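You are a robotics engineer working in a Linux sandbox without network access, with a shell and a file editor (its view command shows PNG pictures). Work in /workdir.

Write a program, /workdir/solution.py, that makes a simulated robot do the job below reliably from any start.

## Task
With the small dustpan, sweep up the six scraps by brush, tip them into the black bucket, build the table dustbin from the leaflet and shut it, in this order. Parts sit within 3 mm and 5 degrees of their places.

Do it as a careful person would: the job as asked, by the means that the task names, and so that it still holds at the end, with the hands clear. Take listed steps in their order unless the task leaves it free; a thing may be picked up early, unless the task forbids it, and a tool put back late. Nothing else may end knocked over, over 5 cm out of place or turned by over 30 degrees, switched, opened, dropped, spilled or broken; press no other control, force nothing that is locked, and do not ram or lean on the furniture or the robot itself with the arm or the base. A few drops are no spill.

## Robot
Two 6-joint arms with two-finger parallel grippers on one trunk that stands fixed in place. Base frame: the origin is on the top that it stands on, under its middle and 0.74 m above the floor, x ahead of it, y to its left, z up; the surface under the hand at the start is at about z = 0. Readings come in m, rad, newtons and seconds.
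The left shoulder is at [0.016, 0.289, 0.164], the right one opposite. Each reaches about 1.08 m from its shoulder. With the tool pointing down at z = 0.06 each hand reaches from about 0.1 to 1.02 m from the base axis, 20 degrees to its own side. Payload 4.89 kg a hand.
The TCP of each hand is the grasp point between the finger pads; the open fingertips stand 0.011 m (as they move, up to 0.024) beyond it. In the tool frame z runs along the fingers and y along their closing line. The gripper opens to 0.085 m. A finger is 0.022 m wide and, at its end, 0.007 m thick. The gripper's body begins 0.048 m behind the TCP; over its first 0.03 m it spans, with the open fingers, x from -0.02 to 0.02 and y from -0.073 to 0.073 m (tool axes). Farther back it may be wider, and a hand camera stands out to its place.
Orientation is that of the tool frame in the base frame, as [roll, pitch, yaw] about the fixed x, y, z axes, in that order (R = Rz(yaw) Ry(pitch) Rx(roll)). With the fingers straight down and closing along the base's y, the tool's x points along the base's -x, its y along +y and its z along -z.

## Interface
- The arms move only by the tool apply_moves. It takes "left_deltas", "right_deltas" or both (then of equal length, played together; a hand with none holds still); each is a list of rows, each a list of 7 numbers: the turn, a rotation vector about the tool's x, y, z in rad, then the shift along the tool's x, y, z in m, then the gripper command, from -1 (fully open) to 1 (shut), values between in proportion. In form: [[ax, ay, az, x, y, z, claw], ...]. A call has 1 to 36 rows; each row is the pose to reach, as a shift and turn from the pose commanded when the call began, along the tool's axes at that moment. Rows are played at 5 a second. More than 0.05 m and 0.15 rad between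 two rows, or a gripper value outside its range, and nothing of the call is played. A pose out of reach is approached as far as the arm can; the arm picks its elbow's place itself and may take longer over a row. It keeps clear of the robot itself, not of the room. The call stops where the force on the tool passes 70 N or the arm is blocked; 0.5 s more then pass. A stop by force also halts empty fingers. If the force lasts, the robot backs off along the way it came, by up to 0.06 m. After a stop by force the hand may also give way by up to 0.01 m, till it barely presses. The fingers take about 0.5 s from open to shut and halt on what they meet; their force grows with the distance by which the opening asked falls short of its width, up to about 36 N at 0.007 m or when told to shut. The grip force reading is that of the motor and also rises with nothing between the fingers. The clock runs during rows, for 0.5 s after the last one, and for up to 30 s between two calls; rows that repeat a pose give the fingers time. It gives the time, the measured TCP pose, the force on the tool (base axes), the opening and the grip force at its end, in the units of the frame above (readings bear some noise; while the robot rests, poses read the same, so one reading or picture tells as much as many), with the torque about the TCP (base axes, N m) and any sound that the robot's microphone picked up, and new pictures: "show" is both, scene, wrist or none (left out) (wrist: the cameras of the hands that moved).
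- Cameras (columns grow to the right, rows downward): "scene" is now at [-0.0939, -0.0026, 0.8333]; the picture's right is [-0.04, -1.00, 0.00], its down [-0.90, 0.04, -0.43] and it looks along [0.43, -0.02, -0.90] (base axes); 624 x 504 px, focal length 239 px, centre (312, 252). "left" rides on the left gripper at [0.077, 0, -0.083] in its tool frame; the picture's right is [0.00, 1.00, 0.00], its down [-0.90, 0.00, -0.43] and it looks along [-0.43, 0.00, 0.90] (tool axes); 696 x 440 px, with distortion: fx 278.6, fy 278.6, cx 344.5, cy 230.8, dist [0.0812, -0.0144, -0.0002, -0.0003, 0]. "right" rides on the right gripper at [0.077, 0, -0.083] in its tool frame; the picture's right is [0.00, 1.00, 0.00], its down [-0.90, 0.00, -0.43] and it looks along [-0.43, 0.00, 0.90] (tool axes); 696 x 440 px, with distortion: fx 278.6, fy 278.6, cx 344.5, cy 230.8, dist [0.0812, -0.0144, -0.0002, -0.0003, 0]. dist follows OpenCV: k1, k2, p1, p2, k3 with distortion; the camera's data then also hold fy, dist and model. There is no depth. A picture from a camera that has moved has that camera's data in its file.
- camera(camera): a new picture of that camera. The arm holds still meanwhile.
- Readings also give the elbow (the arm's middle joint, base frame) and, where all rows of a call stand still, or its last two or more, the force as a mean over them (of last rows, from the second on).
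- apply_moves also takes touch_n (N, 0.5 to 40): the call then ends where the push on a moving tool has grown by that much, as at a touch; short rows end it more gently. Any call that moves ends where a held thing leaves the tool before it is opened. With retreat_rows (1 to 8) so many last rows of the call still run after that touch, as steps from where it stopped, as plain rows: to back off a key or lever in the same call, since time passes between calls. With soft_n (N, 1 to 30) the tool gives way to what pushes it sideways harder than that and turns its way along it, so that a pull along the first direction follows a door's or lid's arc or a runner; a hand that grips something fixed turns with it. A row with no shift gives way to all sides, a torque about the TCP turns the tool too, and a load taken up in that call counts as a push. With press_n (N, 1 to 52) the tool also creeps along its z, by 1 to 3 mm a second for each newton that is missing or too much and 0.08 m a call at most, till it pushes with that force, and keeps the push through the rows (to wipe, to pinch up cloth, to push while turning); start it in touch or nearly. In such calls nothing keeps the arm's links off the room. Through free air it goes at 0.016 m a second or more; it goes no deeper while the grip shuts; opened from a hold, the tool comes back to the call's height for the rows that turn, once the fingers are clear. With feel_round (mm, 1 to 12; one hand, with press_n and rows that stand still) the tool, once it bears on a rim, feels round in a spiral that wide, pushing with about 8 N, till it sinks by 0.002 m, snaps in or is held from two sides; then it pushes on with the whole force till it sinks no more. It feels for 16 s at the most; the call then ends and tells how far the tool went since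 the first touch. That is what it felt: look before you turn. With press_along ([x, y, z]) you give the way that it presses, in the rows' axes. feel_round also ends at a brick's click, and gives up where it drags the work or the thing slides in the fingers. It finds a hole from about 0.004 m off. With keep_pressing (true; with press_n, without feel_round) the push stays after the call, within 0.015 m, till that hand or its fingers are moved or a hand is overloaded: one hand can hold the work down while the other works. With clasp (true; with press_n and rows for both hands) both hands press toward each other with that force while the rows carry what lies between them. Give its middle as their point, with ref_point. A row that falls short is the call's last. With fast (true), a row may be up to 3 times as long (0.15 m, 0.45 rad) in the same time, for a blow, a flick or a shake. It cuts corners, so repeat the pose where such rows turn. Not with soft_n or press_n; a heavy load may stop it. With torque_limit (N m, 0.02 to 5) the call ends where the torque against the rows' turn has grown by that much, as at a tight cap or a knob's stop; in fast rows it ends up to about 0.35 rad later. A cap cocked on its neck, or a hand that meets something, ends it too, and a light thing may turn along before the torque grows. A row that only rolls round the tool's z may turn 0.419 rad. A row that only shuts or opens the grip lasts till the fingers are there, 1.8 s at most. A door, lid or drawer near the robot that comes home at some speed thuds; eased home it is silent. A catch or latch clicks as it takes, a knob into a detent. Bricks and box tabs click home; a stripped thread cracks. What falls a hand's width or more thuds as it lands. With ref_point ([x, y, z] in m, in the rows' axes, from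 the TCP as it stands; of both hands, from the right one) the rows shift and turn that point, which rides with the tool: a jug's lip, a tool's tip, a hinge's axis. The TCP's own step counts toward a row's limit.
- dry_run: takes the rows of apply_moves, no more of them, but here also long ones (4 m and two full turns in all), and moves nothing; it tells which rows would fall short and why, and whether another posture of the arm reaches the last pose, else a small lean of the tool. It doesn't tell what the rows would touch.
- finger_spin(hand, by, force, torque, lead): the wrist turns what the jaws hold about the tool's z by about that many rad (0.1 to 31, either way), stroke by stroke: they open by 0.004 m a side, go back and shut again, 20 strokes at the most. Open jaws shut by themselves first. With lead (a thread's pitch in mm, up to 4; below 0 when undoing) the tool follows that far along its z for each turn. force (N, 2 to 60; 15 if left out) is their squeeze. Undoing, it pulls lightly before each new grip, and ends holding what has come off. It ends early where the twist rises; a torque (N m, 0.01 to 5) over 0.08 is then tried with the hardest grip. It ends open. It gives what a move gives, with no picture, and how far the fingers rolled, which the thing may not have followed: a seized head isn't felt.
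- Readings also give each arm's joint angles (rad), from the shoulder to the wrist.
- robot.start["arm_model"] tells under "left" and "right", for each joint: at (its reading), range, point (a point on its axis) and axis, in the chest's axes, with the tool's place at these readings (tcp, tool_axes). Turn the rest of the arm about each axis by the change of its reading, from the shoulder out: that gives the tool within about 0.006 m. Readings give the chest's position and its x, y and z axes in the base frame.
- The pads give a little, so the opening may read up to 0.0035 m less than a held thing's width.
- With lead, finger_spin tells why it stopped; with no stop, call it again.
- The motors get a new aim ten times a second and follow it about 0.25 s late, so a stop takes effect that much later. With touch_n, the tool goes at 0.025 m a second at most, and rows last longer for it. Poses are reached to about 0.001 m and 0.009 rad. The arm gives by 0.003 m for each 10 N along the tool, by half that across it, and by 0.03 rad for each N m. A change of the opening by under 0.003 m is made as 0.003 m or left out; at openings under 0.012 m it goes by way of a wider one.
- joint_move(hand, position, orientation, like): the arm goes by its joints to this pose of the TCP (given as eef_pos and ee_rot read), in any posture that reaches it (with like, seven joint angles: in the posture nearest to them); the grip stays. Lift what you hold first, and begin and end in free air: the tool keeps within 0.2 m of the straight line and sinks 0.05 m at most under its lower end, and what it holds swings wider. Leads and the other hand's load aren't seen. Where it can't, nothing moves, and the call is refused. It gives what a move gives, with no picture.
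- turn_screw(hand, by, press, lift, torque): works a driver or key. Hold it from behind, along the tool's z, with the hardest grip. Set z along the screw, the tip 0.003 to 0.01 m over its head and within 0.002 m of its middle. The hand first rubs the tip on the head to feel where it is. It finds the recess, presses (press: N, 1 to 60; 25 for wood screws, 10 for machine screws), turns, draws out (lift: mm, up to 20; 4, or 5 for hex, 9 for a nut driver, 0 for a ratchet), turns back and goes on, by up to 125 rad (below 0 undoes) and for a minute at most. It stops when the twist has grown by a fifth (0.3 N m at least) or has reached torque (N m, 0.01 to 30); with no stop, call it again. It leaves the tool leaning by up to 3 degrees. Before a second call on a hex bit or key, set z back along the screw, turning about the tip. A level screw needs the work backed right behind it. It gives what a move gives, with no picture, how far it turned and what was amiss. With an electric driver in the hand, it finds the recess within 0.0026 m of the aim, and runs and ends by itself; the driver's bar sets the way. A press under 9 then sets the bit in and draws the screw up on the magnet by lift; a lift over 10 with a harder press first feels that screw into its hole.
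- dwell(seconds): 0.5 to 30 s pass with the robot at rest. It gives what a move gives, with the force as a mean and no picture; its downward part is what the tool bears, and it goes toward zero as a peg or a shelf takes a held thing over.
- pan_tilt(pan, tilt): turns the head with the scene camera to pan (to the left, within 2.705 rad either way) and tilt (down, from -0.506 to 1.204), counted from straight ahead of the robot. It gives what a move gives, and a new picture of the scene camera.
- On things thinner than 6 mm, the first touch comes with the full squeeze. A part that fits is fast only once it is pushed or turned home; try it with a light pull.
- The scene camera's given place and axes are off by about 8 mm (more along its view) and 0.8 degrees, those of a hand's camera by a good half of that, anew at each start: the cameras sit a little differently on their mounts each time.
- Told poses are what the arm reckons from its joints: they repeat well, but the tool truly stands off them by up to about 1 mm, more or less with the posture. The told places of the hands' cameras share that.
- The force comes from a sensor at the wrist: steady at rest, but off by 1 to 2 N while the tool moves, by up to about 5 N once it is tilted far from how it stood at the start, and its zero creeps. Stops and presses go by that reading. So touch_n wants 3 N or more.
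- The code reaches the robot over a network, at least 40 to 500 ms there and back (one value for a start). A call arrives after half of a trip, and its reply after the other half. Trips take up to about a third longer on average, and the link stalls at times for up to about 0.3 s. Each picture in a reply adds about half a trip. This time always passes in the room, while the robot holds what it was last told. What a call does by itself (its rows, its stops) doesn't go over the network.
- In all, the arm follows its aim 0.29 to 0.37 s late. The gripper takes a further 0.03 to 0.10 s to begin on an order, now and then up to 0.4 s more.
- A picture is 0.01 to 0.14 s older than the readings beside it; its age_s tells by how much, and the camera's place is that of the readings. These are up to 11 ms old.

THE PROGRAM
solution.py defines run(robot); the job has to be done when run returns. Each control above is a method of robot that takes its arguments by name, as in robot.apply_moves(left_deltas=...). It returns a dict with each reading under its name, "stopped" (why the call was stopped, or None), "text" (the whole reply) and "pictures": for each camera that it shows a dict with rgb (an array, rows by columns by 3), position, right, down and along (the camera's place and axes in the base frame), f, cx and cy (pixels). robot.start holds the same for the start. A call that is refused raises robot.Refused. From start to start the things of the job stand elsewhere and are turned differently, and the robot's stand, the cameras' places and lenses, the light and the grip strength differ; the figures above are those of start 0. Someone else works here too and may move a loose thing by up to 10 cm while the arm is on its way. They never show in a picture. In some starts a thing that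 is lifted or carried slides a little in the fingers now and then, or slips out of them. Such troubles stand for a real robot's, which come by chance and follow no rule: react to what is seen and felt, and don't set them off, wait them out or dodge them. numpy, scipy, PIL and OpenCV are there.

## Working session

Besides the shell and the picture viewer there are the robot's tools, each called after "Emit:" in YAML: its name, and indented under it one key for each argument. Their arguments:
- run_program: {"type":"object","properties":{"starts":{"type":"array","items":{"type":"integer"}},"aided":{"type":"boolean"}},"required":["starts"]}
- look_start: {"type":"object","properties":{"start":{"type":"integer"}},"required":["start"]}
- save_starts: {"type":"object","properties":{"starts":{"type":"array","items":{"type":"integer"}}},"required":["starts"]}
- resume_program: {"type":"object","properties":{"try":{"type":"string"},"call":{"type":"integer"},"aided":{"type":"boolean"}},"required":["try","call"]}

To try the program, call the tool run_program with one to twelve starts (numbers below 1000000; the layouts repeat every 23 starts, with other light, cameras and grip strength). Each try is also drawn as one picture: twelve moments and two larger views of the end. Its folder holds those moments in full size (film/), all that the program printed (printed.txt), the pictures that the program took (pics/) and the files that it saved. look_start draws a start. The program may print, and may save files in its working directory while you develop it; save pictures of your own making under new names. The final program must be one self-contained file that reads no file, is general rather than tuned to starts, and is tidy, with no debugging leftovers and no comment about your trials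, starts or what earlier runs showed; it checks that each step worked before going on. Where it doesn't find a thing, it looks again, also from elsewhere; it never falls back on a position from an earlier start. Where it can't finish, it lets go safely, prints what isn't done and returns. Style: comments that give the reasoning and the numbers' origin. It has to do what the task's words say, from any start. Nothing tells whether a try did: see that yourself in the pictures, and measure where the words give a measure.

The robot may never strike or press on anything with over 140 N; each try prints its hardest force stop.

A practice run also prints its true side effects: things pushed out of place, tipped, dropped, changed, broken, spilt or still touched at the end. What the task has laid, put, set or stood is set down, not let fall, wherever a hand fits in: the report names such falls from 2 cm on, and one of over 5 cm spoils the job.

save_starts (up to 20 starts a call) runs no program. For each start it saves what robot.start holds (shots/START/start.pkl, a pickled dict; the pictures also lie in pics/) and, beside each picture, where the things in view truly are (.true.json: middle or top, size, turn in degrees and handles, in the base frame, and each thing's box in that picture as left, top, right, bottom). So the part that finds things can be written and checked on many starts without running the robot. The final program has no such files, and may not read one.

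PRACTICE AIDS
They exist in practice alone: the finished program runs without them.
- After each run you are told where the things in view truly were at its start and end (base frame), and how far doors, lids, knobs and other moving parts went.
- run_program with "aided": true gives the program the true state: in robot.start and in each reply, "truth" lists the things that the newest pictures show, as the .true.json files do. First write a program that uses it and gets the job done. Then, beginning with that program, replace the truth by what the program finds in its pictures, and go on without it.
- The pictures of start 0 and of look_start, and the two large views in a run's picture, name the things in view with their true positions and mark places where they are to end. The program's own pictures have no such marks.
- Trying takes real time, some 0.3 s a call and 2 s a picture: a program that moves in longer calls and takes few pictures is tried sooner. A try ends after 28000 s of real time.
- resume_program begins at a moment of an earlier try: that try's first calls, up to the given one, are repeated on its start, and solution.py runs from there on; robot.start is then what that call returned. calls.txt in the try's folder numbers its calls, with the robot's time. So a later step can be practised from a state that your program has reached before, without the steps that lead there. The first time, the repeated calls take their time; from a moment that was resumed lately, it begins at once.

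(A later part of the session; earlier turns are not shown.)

```bash
cd /workdir; ls; wc -l src/*.py; cat dev/cfg.json; tail -30 runs/058_start33/log.txt
```

```text
build.py
dev
layouts.py
lg
pics
plotlay.py
runs
shots
solution.py
src
src_048
src_055
src_056
src_057
start0
   119 src/10_geometry.py
   153 src/20_body.py
   107 src/30_rig.py
   113 src/40_shapes.py
    62 src/41_parts.py
   273 src/50_sight.py
    43 src/52_calibration.py
   292 src/54_search.py
    86 src/56_grasps.py
   226 src/60_mover.py
   203 src/62_watcher.py
   569 src/64_handler.py
   311 src/70_sweep.py
   260 src/80_build.py
    25 src/90_run.py
  2842 total
{"cap":6000}
    L(f'==== {i} {what} (real {_time.time()-_S["t0"]:.0f}s)'); job.persist(lambda _:step(),2)
                                                               ~~~~~~~~~~~^^^^^^^^^^^^^^^^^^^
  File "solution.py", line 2173, in persist
    return step(0.25 * attempt)
  File "solution.py", line 3011, in <lambda>
    L(f'==== {i} {what} (real {_time.time()-_S["t0"]:.0f}s)'); job.persist(lambda _:step(),2)
                                                                                    ~~~~^^
  File "solution.py", line 2547, in sweep
    self.persist(functools.partial(self.brush_in, self.persist(self.set_up)))
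    ~~~~~~~~~~~~^^^^^^^^^^^^^^^^^^^^^^^^^^^^^^^^^^^^^^^^^^^^^^^^^^^^^^^^^^^^^
  File "solution.py", line 2173, in persist
    return step(0.25 * attempt)
  File "solution.py", line 2917, in g
    try: r=f(self,*a,**k)
           ~^^^^^^^^^^^^^
  File "solution.py", line 2467, in brush_in
    way = self.take(brush, tracks, whim)
  File "solution.py", line 2917, in g
    try: r=f(self,*a,**k)
           ~^^^^^^^^^^^^^
  File "solution.py", line 1908, in take
    if not self.clear_round(thing, lambda: self.best_way(thing, tracks), tracks[:1], depth):
           ~~~~~~~~~~~~~~~~^^^^^^^^^^^^^^^^^^^^^^^^^^^^^^^^^^^^^^^^^^^^^^^^^^^^^^^^^^^^^^^^
  File "solution.py", line 1924, in clear_round
    del self.reserved[thing]
        ~~~~~~~~~~~~~^^^^^^^
KeyError: <<run_path>.Thing object at 0x7f62f9f2a2e0>

[1243  2894] PRINT CRASH
[1252  2941] END real 4356s cpu 1638 rss 424
```

```bash
cd /workdir; cat src/64_handler.py
```

```text
# ---------------------------------------------------------------------------------------
# Taking things up and putting them down.
# ---------------------------------------------------------------------------------------

# The poses that a thing is to go through, whether it is let go at the last one, and a cost.
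Track = collections.namedtuple("Track", "poses lets_go cost")
Way = collections.namedtuple("Way", "cost hand grasp track")
BACK = 0.07          # from how far a hand comes along its fingers, and looks first
LETTING_GO = 0.007   # by how much the fingers open to let go
HOVER = 0.025        # how far over its seat's rim a thing waits while the hand looks
DETOUR = 2.0         # the cost of setting a thing down on the way, to take it anew
# A held thing as it was last made sure of: its pose in the tool frame, its traced edges, and which way was down.
Seen = collections.namedtuple("Seen", "hold trace down")
# Doubts about a held thing, with y along the closing line and z pointing down: as it is gripped
# and still stands, and while it stays so in the fingers.
GRIPPED, STILL = (0.001, 0.0005, 0.0002, 0.003, 0.003, 0.015), (0.0003, 0.0005, 0.0003, 0.02, 0.02, 0.005)
# A thing that slides goes some 4 mm downward; a large one droops as well. With z pointing down:
# how far to suppose it gone, and the doubt about that.
SLID, DROOPED = (0.003, (0.0005, 0.0005, 0.002, 0.04, 0.03, 0.02)), (0.0015, (0.001, 0.0007, 0.003, 0.05, 0.06, 0.02))
# After a miss a thing is tried a little aside and turned: first along the tool's x, where a picture errs most.
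ASIDE = np.array([(0, 0, 0), (1, 0, 0), (-1, 0, 0), (0, 1, 0), (0, -1, 0),
                  (1, 1, 1), (-1, -1, -1), (1, -1, -1), (-1, 1, 1)]) * (1.3 * MM, 1.3 * MM, 0.7 * DEG)


def lowering(goal, entry=0.0, cost=0.0):
    """The track straight down to a goal, for a thing that meets its seat this far above it."""
    return Track([shift(z=height) @ goal for height in (entry + HOVER, entry / 2 + 0.008, 0)], True, cost)


class Handler(Watcher):
    """Chooses hand and grasp for each purpose. Where none will do, it first clears away what
    is in the way, or sets the thing down elsewhere to take it anew."""

    def __init__(self, robot):
        super().__init__(robot)
        self.reserved = {}      # places that must stay free, as lists of twins of things
        self.grasp = {hand: None for hand in HANDS}
        self.seen = {hand: None for hand in HANDS}
        self.origin = {hand: None for hand in HANDS}      # where a hand's load was taken from
        self.goal = {hand: None for hand in HANDS}        # and where it is to go
        self.toppled = set()    # things that have been found on their sides
        self.homes = {}         # where the tools stood before the robot took them

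    def costs(self, thing, hand, grasps, track, coming=False):
        """What it costs to hold a thing by each of these grasps along a track; infinite where
        the robot has no room. A hand that is coming is opened wider than one that lets go."""
        if not grasps:
            return np.zeros(0)
        poses, widths, openings = (np.array(column) for column in list(zip(*grasps))[:3])
        trials = [(pose, 0, widths) for pose in track.poses]
        if track.lets_go:
            trials = [(track.poses[-1], back, openings if coming else widths + LETTING_GO)
                      for back in (0, 0.012, 0.035, BACK)] + trials
        least, alive, things = np.full(len(grasps), 0.005), np.arange(len(grasps)), self.others(thing)
        angles, reserves = zip(*(joints(hand, pose @ poses @ shift(z=-back)) for pose, back, _ in trials))
        # The last joint must not have to go round the other way between two poses.
        alive = alive[(np.min(reserves, 0) > 0) & (np.abs(np.diff(angles, axis=0)).max((0, 2), initial=0) < 4)]
        for pose, back, gaps in trials:
            if len(alive):
                tools = pose @ poses[alive] @ shift(z=-back)
                # The low shoulder must also keep off the thing itself.
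                centres, radii = arm_balls(hand, tools, joints(hand, tools)[0])
                own = distance_to([thing.twin(pose)], centres[:, LOWER_ARM], 0.09) - radii[LOWER_ARM] - 0.015
                slack = np.minimum(self.slack(hand, tools, gaps[alive], things, WORK).min(1), own.min(1))
                least[alive] = np.minimum(least[alive], slack)
                alive = alive[slack > 0]
        tools = track.poses[-1] @ poses[alive]
        costs = np.full(len(grasps), np.inf)
        costs[alive] = (track.cost + 0.8 * lean_of(tools) ** 2 + 80 * (0.005 - least[alive])
                        + norm(tools[:, :3, 3] - SHOULDER * MIRROR[hand]) ** 2)
        return costs

    def holds(self, thing, tracks, coming=False):
        """For each empty hand, the grasps that suit one of the tracks."""
        found = {}
        for hand in HANDS:
            grasps = [] if self.load[hand] else grasps_of(thing.name)
            costs = np.min([self.costs(thing, hand, grasps, track, coming) for track in tracks], 0)
            found[hand] = [grasps[i] for i in np.flatnonzero(np.isfinite(costs))]
        return found

    def ways(self, thing, tracks, whim=0.0):
        """The ways to take a thing from where it is along one of the tracks, the best first.
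        With a whim, chance has a say, so that a way that failed is not tried over and over."""
        ways = []
        for hand, grasps in self.holds(thing, [lowering(thing.pose)], coming=True).items():
            taking = self.costs(thing, hand, grasps, lowering(thing.pose), coming=True) + [grasp.cost for grasp in grasps]
            for track in tracks if grasps else ():
                costs = taking + self.costs(thing, hand, grasps, track) + whim * RANDOM.random(len(grasps))
                ways += [Way(costs[i], hand, grasps[i], track) for i in np.argsort(costs)[:3] if np.isfinite(costs[i])]
        return sorted(ways, key=lambda way: way.cost)

    def has_room(self, thing, hand, grasp, track):
        """Whether the other arm can keep out of the way while a hand takes a thing along a track."""
        load = apply(inverse(thing.pose @ grasp.pose), thing.points())
        busy = thinned(figure(hand, np.array(track.poses) @ grasp.pose, grasp.opening, load))
        return not self.in_the_way(OTHER[hand], busy) or bool(self.parkings(OTHER[hand], busy))

    def best_way(self, thing, tracks, whim=0.0):
        """The best way for which there is room, and a route from the thing to the track; or None."""
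        here, tried = lowering(thing.pose), []
        for way in self.ways(thing, tracks, whim):
            _, hand, grasp, track = way
            tried.append(hand)
            if tried.count(hand) <= 6 and self.has_room(thing, hand, grasp, track) and self.has_room(thing, hand, grasp, here) and self.route(
                    hand, here.poses[0] @ grasp.pose, track.poses[0] @ grasp.pose, grasp.width, self.others(thing),
                    apply(inverse(thing.pose @ grasp.pose), thing.points())):
                return way
        return None

    def effort(self, thing, tracks):
        """The cost of taking a thing along one of the tracks, if need be after a detour."""
        if way := self.best_way(thing, tracks):
            return way.cost
        for hand, track in itertools.product(HANDS, tracks):
            costs = self.costs(thing, hand, grasps_of(thing.name), track)
            if np.isfinite(costs.min()) and self.has_room(thing, hand, grasps_of(thing.name)[costs.argmin()], track):
                return 1 + DETOUR + costs.min()
        return np.inf

    @contextlib.contextmanager
    def supposing(self, moved=(), gone=()):
        """For planning: some things stand at other poses for the time being, and some are gone."""
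        things, poses = self.things, [(thing, thing.pose.copy()) for thing, _ in moved]
        self.things = self.others(*gone)
        try:
            for thing, pose in moved:
                thing.put(pose)
            yield
        finally:
            self.things = things
            for thing, pose in poses:
                thing.put(pose)

    def blockers(self, thing, test):
        """The fewest loose things that have to go for a test to succeed; none, if that would not help."""
        found = sorted((other for other in self.others(thing) if other.loose), key=lambda other: -other.shape.radius)
        for other in [None] + found:
            fewer = [blocker for blocker in found if blocker is not other]
            with self.supposing(gone=fewer):
                if test():
                    found = fewer
                elif other is None:
                    return []
        return found

    def free_places(self, thing, rests=None, near=None, count=8):
        """Poses, the best first, in which a thing would stand well clear of the others and of the
        places kept free: so many for each of its rests and eight headings."""
        cell, near = 0.01, thing.middle() if near is None else near
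        spots = np.moveaxis(np.mgrid[-0.1:0.8:cell, -0.75:0.75:cell, 0:1][..., 0], 0, -1)
        room = np.minimum(-outside(*(np.abs(apply(inverse(self.table.pose), spots)[..., :2]) - (0.38, 0.62)).transpose(2, 0, 1)),
                          from_feet(spots) - 0.06)
        for other in self.in_sight(thing) + [twin for twins in self.reserved.values() for twin in twins]:
            # A hand needs more room beside a tall thing.
            room = np.minimum(room, other.room(spots) - 0.2 * min(other.shape.high[2], 0.15))
        # Close to an arm's base, only the other arm can reach a thing; a tall one also stops the low shoulder from swinging by.
        remote = norm(spots - near) + 3 * np.maximum(0.2 - from_feet(spots), 0)
        remote += 4 * np.maximum(0.24 - from_feet(spots), 0) * (thing.shape.high[2] > 0.1)
        places, reach = [], math.ceil(thing.shape.radius / cell) + 1
        for rest, eighth in itertools.product(rests or [self.attitude(thing)], range(-3, 5)):
            turned = turn(z=yaw_of(thing.pose @ inverse(rest)) + eighth * math.pi / 4) @ rest
            outline = np.rint(apply(turned, thing.shape.skin)[:, 1::-1] / cell).astype("i4") + reach
            covered = cv2.fillConvexPoly(np.zeros((2 * reach + 1,) * 2, "u1"), cv2.convexHull(outline), 1)
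            spare = ndimage.minimum_filter(room, footprint=covered, mode="constant")
            cost = np.where(spare > 0.008, remote + 8 * np.maximum(0.05 - spare, 0) + 0.01 * abs(eighth), np.inf)
            for _ in range(count):
                best = np.unravel_index(cost.argmin(), cost.shape)
                if np.isfinite(cost[best]):
                    places.append((cost[best], shift(*spots[best]) @ turned))
                    cost[norm(spots - spots[best]) < 0.07] = np.inf
        return [pose for _, pose in sorted(places, key=lambda place: place[0])]

    def attitude(self, thing):
        """The thing's attitude of rest that is nearest to how it lies or hangs."""
        return max(KINDS[thing.name].stands, key=lambda rest: rest[2, :3] @ thing.pose[2, :3])

    def stage(self, thing, tracks, starts, ends, hops=3):
        """Where to set a thing down with one of the first grasps, to take it along the tracks with one
        of the second. Failing that, places from which it can be brought to such a place."""
        found, onward = [], []
        for pose in self.free_places(thing, KINDS[thing.name].stands, near=np.array([0.33, 0.3 * thing.middle()[1], 0]), count=5):
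            track = lowering(pose)
            taking = min(self.costs(thing, hand, ends[hand], track, True).min(initial=np.inf) for hand in HANDS)
            if np.isfinite(taking):
                onward.append(track._replace(cost=taking))
                putting = min(self.costs(thing, hand, starts[hand], track).min(initial=np.inf) for hand in HANDS)
                if np.isfinite(putting):
                    found.append(track._replace(cost=putting + taking + norm(pose[:2, 3] - thing.pose[:2, 3])))
            if len(found) >= 16:
                break

        def leads_on(stage):
            with self.supposing([(thing, stage.poses[-1])]):
                return self.best_way(thing, tracks)

        found.sort(key=lambda stage: stage.cost)
        if stages := list(itertools.islice((stage for stage in found if self.best_way(thing, [stage]) and leads_on(stage)), 4)):
            return stages
        # The three best places in each attitude stand for all of them.
        attitudes = collections.defaultdict(list)
        for stage in sorted(onward, key=lambda stage: stage.cost) if hops > 1 else ():
            attitudes[tuple(stage.poses[-1][2, :3].round(1))].append(stage)
        onward = [stage for stages in attitudes.values() for stage in itertools.islice(filter(leads_on, stages[:8]), 3)]
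        return onward and self.stage(thing, onward, starts, self.holds(thing, onward), hops - 1)

    def take(self, thing, tracks, whim=0.0, depth=0):
        """Picks a thing up in a way that suits one of the tracks, and returns that way."""
        def graspable():
            return any(self.holds(thing, [lowering(thing.pose)], coming=True).values())

        for _ in range(8):
            self.stand_up(thing, depth)
            if thing.name in (*TENONS, "pod") and thing not in self.inspected:
                self.inspect(thing)
            if way := self.best_way(thing, tracks, whim):
                with contextlib.suppress(NoWay):
                    self.close_on(thing, way)
                    self.glide(way.hand, shift(z=0.025) @ self.pose(way.hand), 0.15)
                    self.check_load(way.hand, self.look(way.hand))
                    return way
                whim += 0.5
                continue
            if depth > 2:
                break
            here = [lowering(thing.pose)]
            starts, ends = self.holds(thing, here, coming=True), self.holds(thing, tracks)
            if any(starts.values()) and any(ends.values()) and (stages := self.stage(thing, tracks, starts, ends)):
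                self.bring(thing, stages, depth=3)
                continue
            if not self.clear_round(thing, lambda: self.best_way(thing, tracks), tracks[:1], depth):
                if any(starts.values()) and thing not in self.dropped:
                    break
                if any(starts.values()) or not self.clear_round(thing, graspable, [], depth):
                    self.drag(thing, lambda: self.best_way(thing, tracks) or not any(starts.values()) and graspable())
        raise NoWay(f"no hand can take the {thing.name} as it is needed")

    def clear_round(self, thing, test, tracks, depth):
        """Puts aside what has to go for a test to succeed, but not beside the thing or the ends
        of the tracks. Returns whether there was anything."""
        blockers = self.blockers(thing, test)
        self.reserved[thing] = [thing.twin()] + [thing.twin(track.poses[-1]) for track in tracks]
        try:
            for blocker in blockers:
< truncated lines 245-300 >
...carried(attitudes, hand_balls(0)[0])[..., 2] - HAND[:, 5]).min(1)
        for (_, heading, steps), hand in itertools.product(sorted(options, key=lambda option: option[0]), HANDS):
            ahead = apply(turn(z=heading), (1, 0, 0))
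            if small:
                place = (thing.middle() + (((points - thing.middle()) @ ahead).min() - 0.016) * ahead) * (1, 1, 0) + 0.002 * UP
            else:
                place = points[np.argmax(points[:, 2] - 0.5 * norm(points[:, :2] - thing.middle()[:2]))]
            tools = shift(*place) @ turn(z=heading) @ attitudes
            for step, back, near in [(steps[0], 0.04, self.things), (steps[0], 0, self.things)] + [(step, 0, things) for step in steps[2::2]]:
                if len(tools):
                    tools = tools[self.slack(hand, shift(z=0.005) @ step @ tools @ shift(z=-back), 0, near, WORK).min(1) > 0]
            for tool in () if self.load[hand] else tools[::1 + len(tools) // 3]:
                with contextlib.suppress(NoWay):
                    self.grip(hand, 0)
                    self.travel(hand, shift(z=0.005) @ tool @ shift(z=-0.04), then=steps @ tool)
                    self.lose(thing)
                    if not small:
                        self.glide(hand, shift(z=0.005) @ tool, 0.2)
                        self.feel(hand, shift(z=-0.008) @ tool, force=3)
                        self.send({hand: inverse(tool) @ steps @ tool}, press_n=4, press_along=(-tool[2, :3]).tolist())
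                    elif not self.feel(hand, tool):
                        self.feel(hand, steps[-1] @ tool, force=6)
                    self.glide(hand, shift(z=0.005) @ self.pose(hand) @ shift(z=-0.04))
                    return thing.move(steps[-1])
        raise NoWay(f"no hand can get at the {thing.name}")

    def close_on(self, thing, way, then=()):
        """Looks at the thing from just before it, and then grips it. The other arm makes way for the poses that come then."""
        hand, grasp = way.hand, way.grasp
        tool = thing.pose @ grasp.pose
        self.travel(hand, tool @ shift(z=-BACK), then=[tool, *then], later=swing(hand, tool, way.track.poses[0] @ grasp.pose))
        self.grip(hand, grasp.opening)
        for _ in range(3):
            before = thing.pose.copy()
            if not self.follow_up(thing, [self.look(hand)], ON_TABLE):
                self.lose(thing)
                raise Trouble(f"the {thing.name} is not where it was")
            tool = thing.pose @ grasp.pose
            if self.slack(hand, line(tool @ shift(z=-BACK), tool, 0.01), grasp.opening, self.others(thing), WORK).min() < -0.003:
                raise Trouble(f"the {thing.name} lies too near another thing for this grasp")
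            if apart(before @ grasp.pose, tool)[0] < 0.003 and apart(before, thing.pose)[1] < 0.05:
                break
            self.glide(hand, tool @ shift(z=-BACK))
        self.glide(hand, tool @ shift(z=-0.04))
        touched = self.feel(hand, tool)
        if touched and apart(self.pose(hand), tool)[0] > 0.002:
            self.give_up_grip(hand, thing, grasp, "the fingers met something on their way to")
        # The pads give, so that the opening reads up to 3.5 mm less than the width.
        if not max(grasp.width - 0.0045, grasp.width / 3) < self.grip(hand, 0) < grasp.width + 0.003:
            self.give_up_grip(hand, thing, grasp, "the fingers did not close as they should on")
        # Closing centres the thing between the pads; across that it stays where it was.
        offset = (inverse(self.pose(hand)) @ tool)[:3, 3] * (1, 0, 1)
        if thing.name in ("pan", "brush") and thing not in self.homes:
            self.homes[thing] = thing.pose.copy()
            self.reserved[thing.name] = [thing.twin()]
        self.load[hand], self.hold[hand] = thing, shift(*offset) @ inverse(grasp.pose)
        self.grasp[hand], self.origin[hand], self.goal[hand] = grasp, thing.pose.copy(), way.track.poses[-1]
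        self.dropped.pop(thing, None)
        self.note_load(hand, self.look(hand))

    def give_up_grip(self, hand, thing, grasp, reason):
        self.grip(hand, grasp.opening)
        self.glide(hand, self.pose(hand) @ shift(z=-BACK), 0.2)
        self.lose(thing)
        raise Trouble(f"{reason} the {thing.name}")

    def gripping(self, hand):
        return self.gap(hand) > max(self.grasp[hand].width - 0.0045, self.grasp[hand].width / 3)

    def pads(self, hand, down):
        """The frame between the pads, about which a held thing turns, with its z toward this direction of the tool frame."""
        return self.pose(hand) @ shift(z=tip_reach(self.gap(hand)) - 0.006) @ turn(y=math.atan2(down[0], down[2]))

    def note_load(self, hand, view):
        """Sees how a thing sits that is gripped but still stands, so that its height is known. One
        picture tells the distance of a small thing only to some 2 mm, but a change much more finely."""
        thing, tool = self.load[hand], self.pose(hand)
        thing.put(tool @ self.hold[hand])
        if self.follow_up(thing, [view], GRIPPED, self.pads(hand, -tool[2, :3])):
            self.hold[hand] = inverse(tool) @ thing.pose
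        self.seen[hand] = Seen(self.hold[hand], traced(thing, view, self.in_sight()), -tool[2, :3])

    def check_load(self, hand, view):
        """Compares a held thing with how it was seen before. That it has slid is believed only
        if that suits the picture clearly better."""
        thing, tool, seen = self.load[hand], self.pose(hand), self.seen[hand]
        if not self.gripping(hand):
            raise Trouble(f"the {thing.name} has slipped out of the fingers")
        if len(seen.trace[0]) < 15:      # too little of it shows
            return
        down = -tool[2, :3]
        frame = self.pads(hand, down + seen.down)
        drop, doubt = DROOPED if thing.shape.radius > 0.05 else SLID
        fits = []
        for drop, doubt in ((0, STILL), (drop, np.add(doubt, (0.0005 * norm(down - seen.down), 0, 0, 0, 0, 0)))):
            thing.put(shift(*drop * frame[:3, 2]) @ tool @ seen.hold)
            fits.append((fit(thing, [view], (), doubt, frame, trace=seen.trace)[0], inverse(tool) @ thing.pose))
        slid = fits[1][0] > fits[0][0] + 0.13
        share, hold = fits[int(slid)]
        if share >= THERE:
            self.hold[hand] = hold
        thing.put(tool @ self.hold[hand])
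        if share < THERE:
            raise Trouble(f"the {thing.name} is not seen in the fingers as it was gripped")
        if slid:
            self.seen[hand] = Seen(hold, seen.trace, down)

    def sight(self, view, base):
        """The pose of the bin as a picture has it. Each fit starts anew from the pose that several
        pictures gave; that the bin has been shoved is believed only if that suits the picture clearly better."""
        fits = []
        for doubt in (ON_BIN, ON_TABLE):
            with self.supposing([(base, base.pose)]):
                fits.append((*fit(base, [view], self.in_sight(), doubt), base.pose.copy()))
        (share, count, pose), (other_share, other_count, shoved) = fits
        if other_share * min(other_count, count) > (share + 0.12) * count:
            share, pose = other_share, shoved
            base.put(shoved)
        if share < 0.75 * THERE:      # from above, many of its edges are black on black
            self.lose(base)
            raise Trouble("the bin is not where it was")
        return pose

    def aim(self, hand, poses, base):
        """Holds the thing at the first of its poses, which count from the base if there is one, by
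        pictures that show both. Returns where those poses lie."""
        thing = self.load[hand]
        for _ in range(3):
            view = self.look(hand)
            self.check_load(hand, view)
            site = self.sight(view, base) if base else np.eye(4)
            distance, angle = apart(thing.pose, site @ poses[0])
            if distance < 0.004 and angle < 0.04:
                break
            self.glide(hand, site @ poses[0] @ inverse(self.hold[hand]))
        return site @ poses

    def put(self, hand, track, base=None, guide=None):
        """Lowers the held thing along a track and lets go once it rests. With a base, the track is
        one on it, and the guide is a loose part of the base over which the thing has to go first."""
        thing, poses = self.load[hand], (inverse(base.pose) if base else np.eye(4)) @ np.array(track.poses)
        self.travel(hand, track.poses[0] @ inverse(self.hold[hand]), then=[track.poses[-1] @ inverse(self.hold[hand])])
        # A roll has its least play along the fingers' closing line, and a clip has twice the play of the others.
        for x, y, yaw in ASIDE[:, [1, 0, 2]] if thing.name == "roll" else ASIDE * (1.6 if thing.name in TENONS else 1):
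            top, *_, goal = self.aim(hand, poses, base)
            rim = shift(z=-HOVER) @ top
            if guide:
                off = inverse(base.pose) @ guide.pose
                over = rim @ inverse(poses[0]) @ flat(*off[:2, 3], wrap(yaw_of(off), math.pi)) @ poses[0]
                way = [shift(z=0.006) @ over, shift(z=-0.004) @ over, shift(z=-0.006) @ rim]
            else:
                way = [shift(z=0.006) @ rim]
            beside = shift(*apply(turn(z=yaw_of(self.pose(hand) @ DOWN)), (x, y, 0))) @ flat(*goal[:2, 3], yaw) @ shift(*-goal[:2, 3])
            tools = beside @ np.array(way + [shift(z=-0.004) @ goal, shift(z=-0.01) @ goal]) @ inverse(self.hold[hand])
            self.glide(hand, tools[0], 0.2)
            if base:      # a second, short move takes out what the first one missed
                self.glide(hand, tools[0], 0.2)
            touched = any(self.feel(hand, tool, 0.002) for tool in tools[1:])
            seated = goal[2, 3] + (min(0.004, (rim - goal)[2, 3] - 0.002) if base else 0.006)
            if seated < thing.pose[2, 3] < rim[2, 3] - 0.002:      # it has glanced off the rim
                touched = any(self.feel(hand, tool, 0.002) for tool in tools[-2:])
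            if touched and thing.pose[2, 3] < seated:
                self.let_go(hand, goal)
                return
            self.glide(hand, shift(z=top[2, 3] - thing.pose[2, 3]) @ self.pose(hand), 0.2)
        raise Trouble(f"the {thing.name} does not go down into its place")

    def let_go(self, hand, goal):
        thing, self.load[hand] = self.load[hand], None
        # Fingers that bear on something would drag it as they open.
        self.play(hand, [shift(z=0.0005) @ self.pose(hand)])
        self.grip(hand, self.grasp[hand].width + LETTING_GO)
        self.follow(hand, np.array([self.pose(hand) @ shift(z=-back) for back in (0.015, BACK)]), 0.25)
        thing.put(goal)

    def bring(self, thing, tracks, depth=0):
        """Takes a thing to a place on the table, and sees that it stands there."""
        def once(whim):
            way = self.take(thing, tracks, whim, depth)
            self.put(way.hand, way.track)
            if not self.follow_up(thing, [self.look(way.hand)], ON_TABLE):
                self.lose(thing)
                raise Trouble(f"the {thing.name} did not stay where it was put")
        self.persist(once)

    def put_aside(self, thing, depth=0):
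        places = [pose for pose in self.free_places(thing, count=6) if apart(pose, thing.pose)[0] > 0.05]
        if not places:
            raise NoWay(f"there is no free place for the {thing.name}")
        self.bring(thing, [lowering(pose, cost=i / 40) for i, pose in enumerate(places[:32])], depth)

    def persist(self, step, tries=5):
        """Repeats a step until it works, emptying the hands in between."""
        dead_ends = 0
        for attempt in range(tries):
            try:
                return step(0.25 * attempt)
            except Trouble as trouble:
                print(f"Trouble: {trouble}.")
                self.empty_hands()
                dead_ends += isinstance(trouble, NoWay)
                if attempt == tries - 1 or dead_ends == 3:
                    raise

    def empty_hands(self):
        """Sets down what the hands hold; what they have lost is to be looked for."""
        for hand in HANDS:
            thing = self.load[hand]
            if thing and self.gripping(hand):
                self.set_down(hand)
            elif thing:
                self.load[hand] = None
                settle(thing, self.in_sight(thing))
                self.dropped[thing] = [thing.pose.copy(), self.goal[hand]]
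            if thing:
                self.lose(thing)

    def set_down(self, hand):
        """Lowers the held thing onto the table, if it can be where it was taken from."""
        thing, grasp = self.load[hand], self.grasp[hand]._replace(pose=inverse(self.hold[hand]))
        origin = self.origin[hand]
        on_table = apply(origin, thing.shape.skin)[:, 2].min() < 0.003
        tracks = map(lowering, [origin] * int(on_table) + self.free_places(thing, count=20))
        for (above, _, pose), *_ in itertools.islice(
                (track for track in tracks if np.isfinite(self.costs(thing, hand, [grasp], track)[0])), 12):
            with contextlib.suppress(NoWay):
                self.travel(hand, above @ grasp.pose, then=[pose @ grasp.pose])
                self.feel(hand, shift(z=-0.01) @ pose @ grasp.pose, 0.002)
                return self.let_go(hand, pose)
        raise Stuck(f"there is no place to set the {thing.name} down")

    def put_back(self, tool):
        """Returns a tool to where it stood, if need be by way of another grasp."""
        tracks = [lowering(self.homes[tool] @ turn(z=yaw), cost=abs(yaw)) for yaw in (0, -0.2, 0.2)]
        for hand in HANDS:
            if self.load[hand] is tool:
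                if np.isfinite(self.costs(tool, hand, [self.grasp[hand]], tracks[0])[0]):
                    self.put(hand, tracks[0])
                    if not self.follow_up(tool, [self.look(hand)], ON_TABLE):
                        self.lose(tool)
                self.empty_hands()
        if tool in self.missing or not self.at_home(tool):
            self.bring(tool, tracks)

    def stow(self, tool):
        """A tool that cannot go back to its place just now can still do so at the end."""
        try:
            self.put_back(tool)
        except Trouble as trouble:
            print(f"Trouble: {trouble}.")
            self.empty_hands()

    def at_home(self, tool):
        """The task allows 5 cm and 30 degrees; half of that counts here."""
        return same_place(tool.name, tool.pose, self.homes[tool], 0.025, 15 * DEG)

    def tidy_up(self):
        for tool in self.homes:
            if not self.at_home(tool):
                self.put_back(tool)

    def stand_clear(self):
        """Ends with empty hands, well away from the work."""
        with contextlib.suppress(Trouble, Stuck):
            self.empty_hands()
        for hand in HANDS:
            with contextlib.suppress(Trouble):
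                self.travel(hand, WAITING[hand])
```

```bash
cd /workdir; sed -n 240,305p src/64_handler.py; cat src/62_watcher.py
```

```text
        of the tracks. Returns whether there was anything."""
        blockers = self.blockers(thing, test)
        self.reserved[thing] = [thing.twin()] + [thing.twin(track.poses[-1]) for track in tracks]
        try:
            for blocker in blockers:
                self.put_aside(blocker, depth + 1)
        finally:
            del self.reserved[thing]
        return bool(blockers)

    def risings(self, thing):
        """Tracks that tip a thing from its side onto its foot. The foot's edge skims the table, which
        bears the weight if the pinch yields. Best is if that edge stays, as the middle goes 0.1 m back."""
        heading, parts = math.atan2(*thing.pose[1::-1, 2]), np.linspace(0.15, 1, 7)
        swing_up, attitude = apply(turn(z=heading), (0, -tilt_of(thing.pose), 0)), shift(*-thing.pose[:3, 3]) @ thing.pose
        stages, tracks = [resting(thing.shape, nudge([0, 0, 0, *part * swing_up]) @ attitude) for part in parts], []
        for x, y, yaw in itertools.product((-0.1, -0.03, 0.05), (0, -0.08, 0.08), (0, -0.7, 0.7, -1.4, 1.4)):
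            way = apply(turn(z=heading), (x, y, 0))
            poses = np.array([flat(*(thing.middle() + part * way)[:2], part * yaw, 0.003) @ stage for part, stage in zip(parts, stages)])
            points = carried(poses, thing.shape.skin[::5])
            if min(distance_to(self.others(thing), points, 0.02).min(), from_feet(points).min()) > 0.004:
                tracks.append(Track(poses, True, 3 * math.hypot(x + 0.1, y) + 0.3 * abs(yaw)))
        return tracks

    def stand_up(self, thing, depth=0):
        """Finds whatever is missing, and sets the shell or the bucket upright if it lies on its side."""
        def rising():
            return self.best_way(thing, self.risings(thing), 0.3)

        for _ in range(6):
            self.catch_up()
            if thing.name not in ("shell", "bucket") or tilt_of(thing.pose) < 45 * DEG:
                return
            self.toppled.add(thing)
            if way := rising():
                hand, before = way.hand, thing.pose.copy()
                self.close_on(thing, way, way.track.poses @ way.grasp.pose)
                poses = flat(*(thing.pose @ inverse(before))[:2, 3], yaw_of(thing.pose @ inverse(before))) @ way.track.poses
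                self.follow(hand, lines([self.pose(hand), *poses @ inverse(self.hold[hand])]), 0.3)
                self.feel(hand, shift(z=-0.012) @ self.pose(hand), 0.002)
                self.let_go(hand, shift(z=-0.003) @ poses[-1])
                self.lose(thing)
            elif depth > 1 or not self.clear_round(thing, rising, [], depth):
                self.drag(thing, rising)
        raise NoWay(f"the {thing.name} stays on its side")

    def drag(self, thing, test):
        """Where no grasp has room, the shut fingertips take a thing 0.1 m away from what is near it; if they can,
        to where a test succeeds. They bear on a large thing's top, and push a small one, which would tip over."""
        things, points, small, options = self.others(thing), thing.points(), thing.shape.radius < 0.05, []
        for heading in np.arange(0, 360, 20) * DEG if thing.lowest() < 0.02 else ():
            steps = np.array([shift(*apply(turn(z=heading), (length, 0, 0))) for length in np.linspace(0, 0.1, 11)])
            room = np.minimum(distance_to(things, carried(steps, points), 0.06), from_feet(carried(steps, points))).min(1)
            if room.min() > min(room[0], 0.005) - 0.002:
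                with self.supposing([(thing, steps[-1] @ thing.pose)]):
                    options.append((0.4 * norm(thing.middle()[:2] - (0.35, 0)) - room[-1] - bool(test()), heading, steps))
        # The fingertips' broad side faces the heading, unless there is no room for that.
        attitudes = np.array([turn(z=toward) @ turn(y=lean) @ turn(z=spin - toward) @ DOWN for lean, spin, toward in itertools.product(
            np.array([10, 25, 40, 50]) * DEG, np.array([90, -90, 60, -60, 120, -120, 0, 180]) * DEG, np.arange(0, 360, 30) * DEG)])
        attitudes = attitudes @ shift(z=-tip_reach(0))
        attitudes[:, 2, 3] -= (carried(attitudes, hand_balls(0)[0])[..., 2] - HAND[:, 5]).min(1)
        for (_, heading, steps), hand in itertools.product(sorted(options, key=lambda option: option[0]), HANDS):
            ahead = apply(turn(z=heading), (1, 0, 0))
            if small:
                place = (thing.middle() + (((points - thing.middle()) @ ahead).min() - 0.016) * ahead) * (1, 1, 0) + 0.002 * UP
            else:
# ---------------------------------------------------------------------------------------
# Looking.
# ---------------------------------------------------------------------------------------

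# The first pictures: the camera's place, its heading and its lean from straight down (degrees).
# The hands stay above the 0.27 m of the leaflet, and the arms' low shoulders swing little.
SURVEY = {"right": [(0.30, -0.36, 0.42, 0, 10), (0.36, -0.10, 0.40, 0, 45), (0.36, -0.20, 0.42, 80, 20),
                    (0.42, -0.08, 0.42, 160, 15), (0.30, 0.05, 0.40, -80, 20), (0.22, -0.12, 0.36, 0, 5)],
          "left": [(0.32, 0.24, 0.42, 0, 10), (0.36, 0.10, 0.40, 0, 45), (0.36, 0.20, 0.42, -80, 20),
                   (0.42, 0.12, 0.42, -160, 15), (0.32, 0.14, 0.42, 80, 25), (0.22, 0.08, 0.40, 0, 5)]}
WHOLE_TABLE = ((0.3, 0), (1.1, 1.8), 0.003)
# Shares of a thing's edges met in a picture: a right pose has 0.4 to 0.9, a wrong one up to
# 0.35 after a search, and about 0.1 where the thing is gone.
SURE, FOUND, THERE, GONE = 0.45, 0.36, 0.28, 0.14
ON_TABLE = (0.004, 0.004, 0, 0, 0, 0.07)      # the doubt about a thing that was seen from afar
ON_BIN = (0.001, 0.001, 0, 0, 0, 0.008)       # and about the bin: the arms differ by that much


def camera_pose(picture):
    pose = shift(*picture["position"])
    pose[:3, :3] = Rotation.from_matrix(np.column_stack([picture[axis] for axis in ("right", "down", "along")])).as_matrix()
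    return pose


class Watcher(Mover):
    """Finds the things with the hands' cameras, and notices when one is no longer in its place."""

    def __init__(self, robot):
        super().__init__(robot)
        self.mount = {hand: inverse(self.pose(hand)) @ camera_pose(robot.start["pictures"][hand]) for hand in HANDS}
        self.mount_error = {hand: np.eye(4) for hand in HANDS}
        self.table = None
        self.missing = []      # things that have to be looked for before they are touched
        self.inspected = []    # small things of which it is known which way up they lie
        self.dropped = {}      # things that have left the fingers, each with poses that it may have now

    def lose(self, thing):
        if thing not in self.missing:
            self.missing.append(thing)
        if thing in self.inspected:
            self.inspected.remove(thing)

    def named(self, name):
        return next(thing for thing in self.things if thing.name == name)

    def in_sight(self, *without):
        """The things that may hide others."""
        return self.others(self.table, *without)

    def camera_at(self, hand, x, y, z, heading, lean):
        """The tool pose that puts its camera at a place, leaning from straight down toward the heading."""
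        return flat(x, y, heading, z) @ turn(y=-lean) @ DOWN @ turn(z=math.pi / 2) @ inverse(self.mount[hand])

    def look(self, hand):
        picture = self.robot.camera(camera=hand)["pictures"][hand]
        told = camera_pose(picture)
        fingers = Thing("fingers", gripper_shape(self.gap(hand)), told @ inverse(self.mount[hand]))
        body = np.concatenate([MAST, self.balls(hand)[0, :WRIST_BALLS.start], self.balls(OTHER[hand])[0, :LOAD_BALLS.start]])
        view = View(picture, told @ self.mount_error[hand], fingers, body)
        if not self.load[hand]:
            self.review(view)
        return view

    def review(self, view):
        """Notes the loose things, or the bin, that a picture should show well and does not."""
        for thing in self.others(*self.load.values(), *self.missing):
            if (thing.loose or thing.name == "plinth") and norm(thing.middle() - view.camera[:3, 3]) < 0.4:
                pose = thing.pose.copy()
                share, count = fit(thing, [view], self.in_sight(), ON_TABLE, rounds=1)
                thing.put(pose)
                if share < GONE and count > 0.2 * max(len(part.shape.points) for part in thing.group()):
                    self.lose(thing)

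    def follow_up(self, thing, views, doubt, frame=None, least=THERE):
        """Corrects a thing's pose by new pictures. Returns whether they show it near where it was."""
        pose = thing.pose.copy()
        if fit(thing, views, self.in_sight(), doubt, frame)[0] >= least:
            return True
        thing.put(pose)
        return False

    def look_at(self, point, distance, count=2, leans=(20, 35, 50)):
        """Pictures of a point, taken by the empty hands from sides as different as can be."""
        options = []
        for hand in HANDS:
            if not self.load[hand]:
                sides = list(itertools.product(np.arange(0, 360, 20) * DEG, np.array(leans) * DEG, distance + np.array([0, 0.07, 0.15])))
                rays = np.array([(math.cos(h) * math.sin(t), math.sin(h) * math.sin(t), -math.cos(t)) for h, t, _ in sides])
                eyes = point - np.array(sides)[:, 2:] * rays
                poses = np.array([self.camera_at(hand, *eye, *side[:2]) for eye, side in zip(eyes, sides)])
                for i in np.flatnonzero(self.slack(hand, poses, FULL_GAP, self.others(*self.load.values()), TRANSIT).min(1) > 0):
                    sight = np.array([(*(point + part * (eyes[i] - point)), 0.01) for part in np.linspace(0.3, 1, 6)], "f4")
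                    own = np.concatenate([MAST, figure(hand, poses[i:i + 1], FULL_GAP)[0, :WRIST_BALLS.start]])
                    blocked = hidden(sight[:1, :3] * 0.5 + point * 0.5, eyes[i], self.in_sight(*self.load.values()))[0]
                    cost = 4 * sides[i][2] + 0.8 * norm(eyes[i] - SHOULDER * MIRROR[hand]) + 2 * blocked
                    if not shaded(point[None], eyes[i], own + (0, 0, 0, 0.02))[0]:
                        options.append((cost, hand, poses[i], rays[i], sight))
        views, taken, last = [], [], None
        for _ in range(count + 8):
            if len(views) == count or not options:
                break
            costs = [cost + 0.15 * apart(pose, self.pose(hand))[1] + 0.3 * (last == OTHER[hand])
                     - 1.5 * min([norm(ray - other) for other in taken], default=0) for cost, hand, pose, ray, _ in options]
            _, hand, pose, ray, sight = options.pop(int(np.argmin(costs)))
            try:
                self.travel(hand, pose, sight=sight)
            except Trouble:
                options = [option for option in options if option[1] != hand or apart(option[2], pose)[0] > 0.1]
                continue
            taken.append(ray)
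            self.grip(hand, FULL_GAP)
            views.append(self.look(hand))
            last = hand
        return views

    def scan(self):
        """Pictures that cover the whole table."""
        spots = apply(self.table.pose, [(x, y, 0) for y in (-0.48, -0.2, 0.1, 0.42) for x in (-0.15, 0.15)])
        return [view for spot in spots for view in self.look_at(spot, 0.38, 1, (10, 25, 40))]

    def survey(self):
        """Calibrates the cameras and finds all things. Until then, the back of the table counts as taken."""
        self.things = [Thing("unseen", Shape([Prism(400, 1600, 0, 270, x=760)]), np.eye(4))]
        for hand in HANDS:
            self.glide(hand, raised(self.pose(hand), 0.34), 1.0)
        for hand in HANDS:
            self.travel(hand, WAITING[hand], other_stays=True)
        views = []
        for hand, places in SURVEY.items():
            own = []
            for x, y, z, heading, lean in places:
                self.travel(hand, self.camera_at(hand, x, y, z, heading * DEG, lean * DEG), other_stays=True)
                own.append(self.look(hand))
            self.travel(hand, WAITING[hand], other_stays=True)
            self.mount_error[hand] = mount_error(own)
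            for view in own:
                view.camera = view.camera @ self.mount_error[hand]
            views += own
        self.take_stock(Chart(views, *WHOLE_TABLE))
        return views

    def take_stock(self, chart):
        self.table = Thing("table", WALLS, chart.places(TABLE, np.eye(4), np.arange(-6, 6.1, 0.5) * DEG, 1)[0][1])
        leaflet = Thing("leaflet", LEAFLET, chart.places(LEAFLET, np.eye(4), np.arange(-15, 16) * DEG, 1)[0][1])
        self.things = [self.table, leaflet]
        for name, kind in KINDS.items():
            for _ in range(2 if name == "roll" else 1):
                thing = Thing(name, kind.shape, shift(z=-1))
                if name == "collar":
                    thing.riders.append(open_lid())
                    thing.riders[0].move(thing.pose)
                if locate(thing, chart, self.in_sight()) < SURE:
                    self.missing.append(thing)
                self.things += thing.group()
        self.inspected = [self.named("pod")]      # it stands on its foot, unless something happens to it

    def search(self, thing, views, *area):
        """Puts a thing where it suits the views of an area best, and returns the share of its edges met.
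        That it does not rest plainly on the table is believed only if that suits them clearly better."""
        if not views:
            return 0.0
        others = self.in_sight(thing)
        chart = Chart([view.besides(others) for view in views], *area)
        share, pose = locate(thing, chart, others), thing.pose.copy()
        if thing.loose and (thing in self.dropped or share < SURE):
            if (fallen := locate_fallen(thing, chart, others, self.dropped.get(thing, []))) > share + 0.08:
                return fallen
            thing.put(pose)
        return share

    def find(self, thing):
        """Looks for a thing round its last known place and, failing that, all over the table."""
        best, pose = 0.0, thing.pose.copy()
        for wide, least in ((False, SURE), (True, FOUND), (True, THERE)):
            if wide:
                self.search(thing, self.scan(), *WHOLE_TABLE)
            spot = thing.middle() * (1, 1, 0.6)
            share = self.search(thing, self.look_at(spot, 0.32, 4, (15, 30, 45)), spot[:2], 0.5, 0.003)
            if share > best:
                best, pose = share, thing.pose.copy()
            thing.put(pose)
            if best >= least:
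                self.missing = [other for other in self.missing if other is not thing]
                return
        raise Trouble(f"the {thing.name} is nowhere to be seen")

    def inspect(self, thing):
        """Which way up a clip or the pod lies shows only from near by and from several sides."""
        pose, views = thing.pose.copy(), self.look_at(thing.middle(), 0.17, 3, (35, 50))
        if self.search(thing, views, thing.middle()[:2], 0.16, 0.002) < THERE:
            thing.put(pose)
            self.lose(thing)
            raise Trouble(f"the {thing.name} is not where it was")
        if thing.name == "pod":
            thing.put(max(thing.pose.copy(), thing.pose @ shift(*2 * POD.middle) @ DOWN, key=lambda pose: vented(pose, views)))
        self.inspected.append(thing)

    def catch_up(self):
        """Finds again whatever has gone from its place."""
        for thing in list(self.missing):
            self.find(thing)
```

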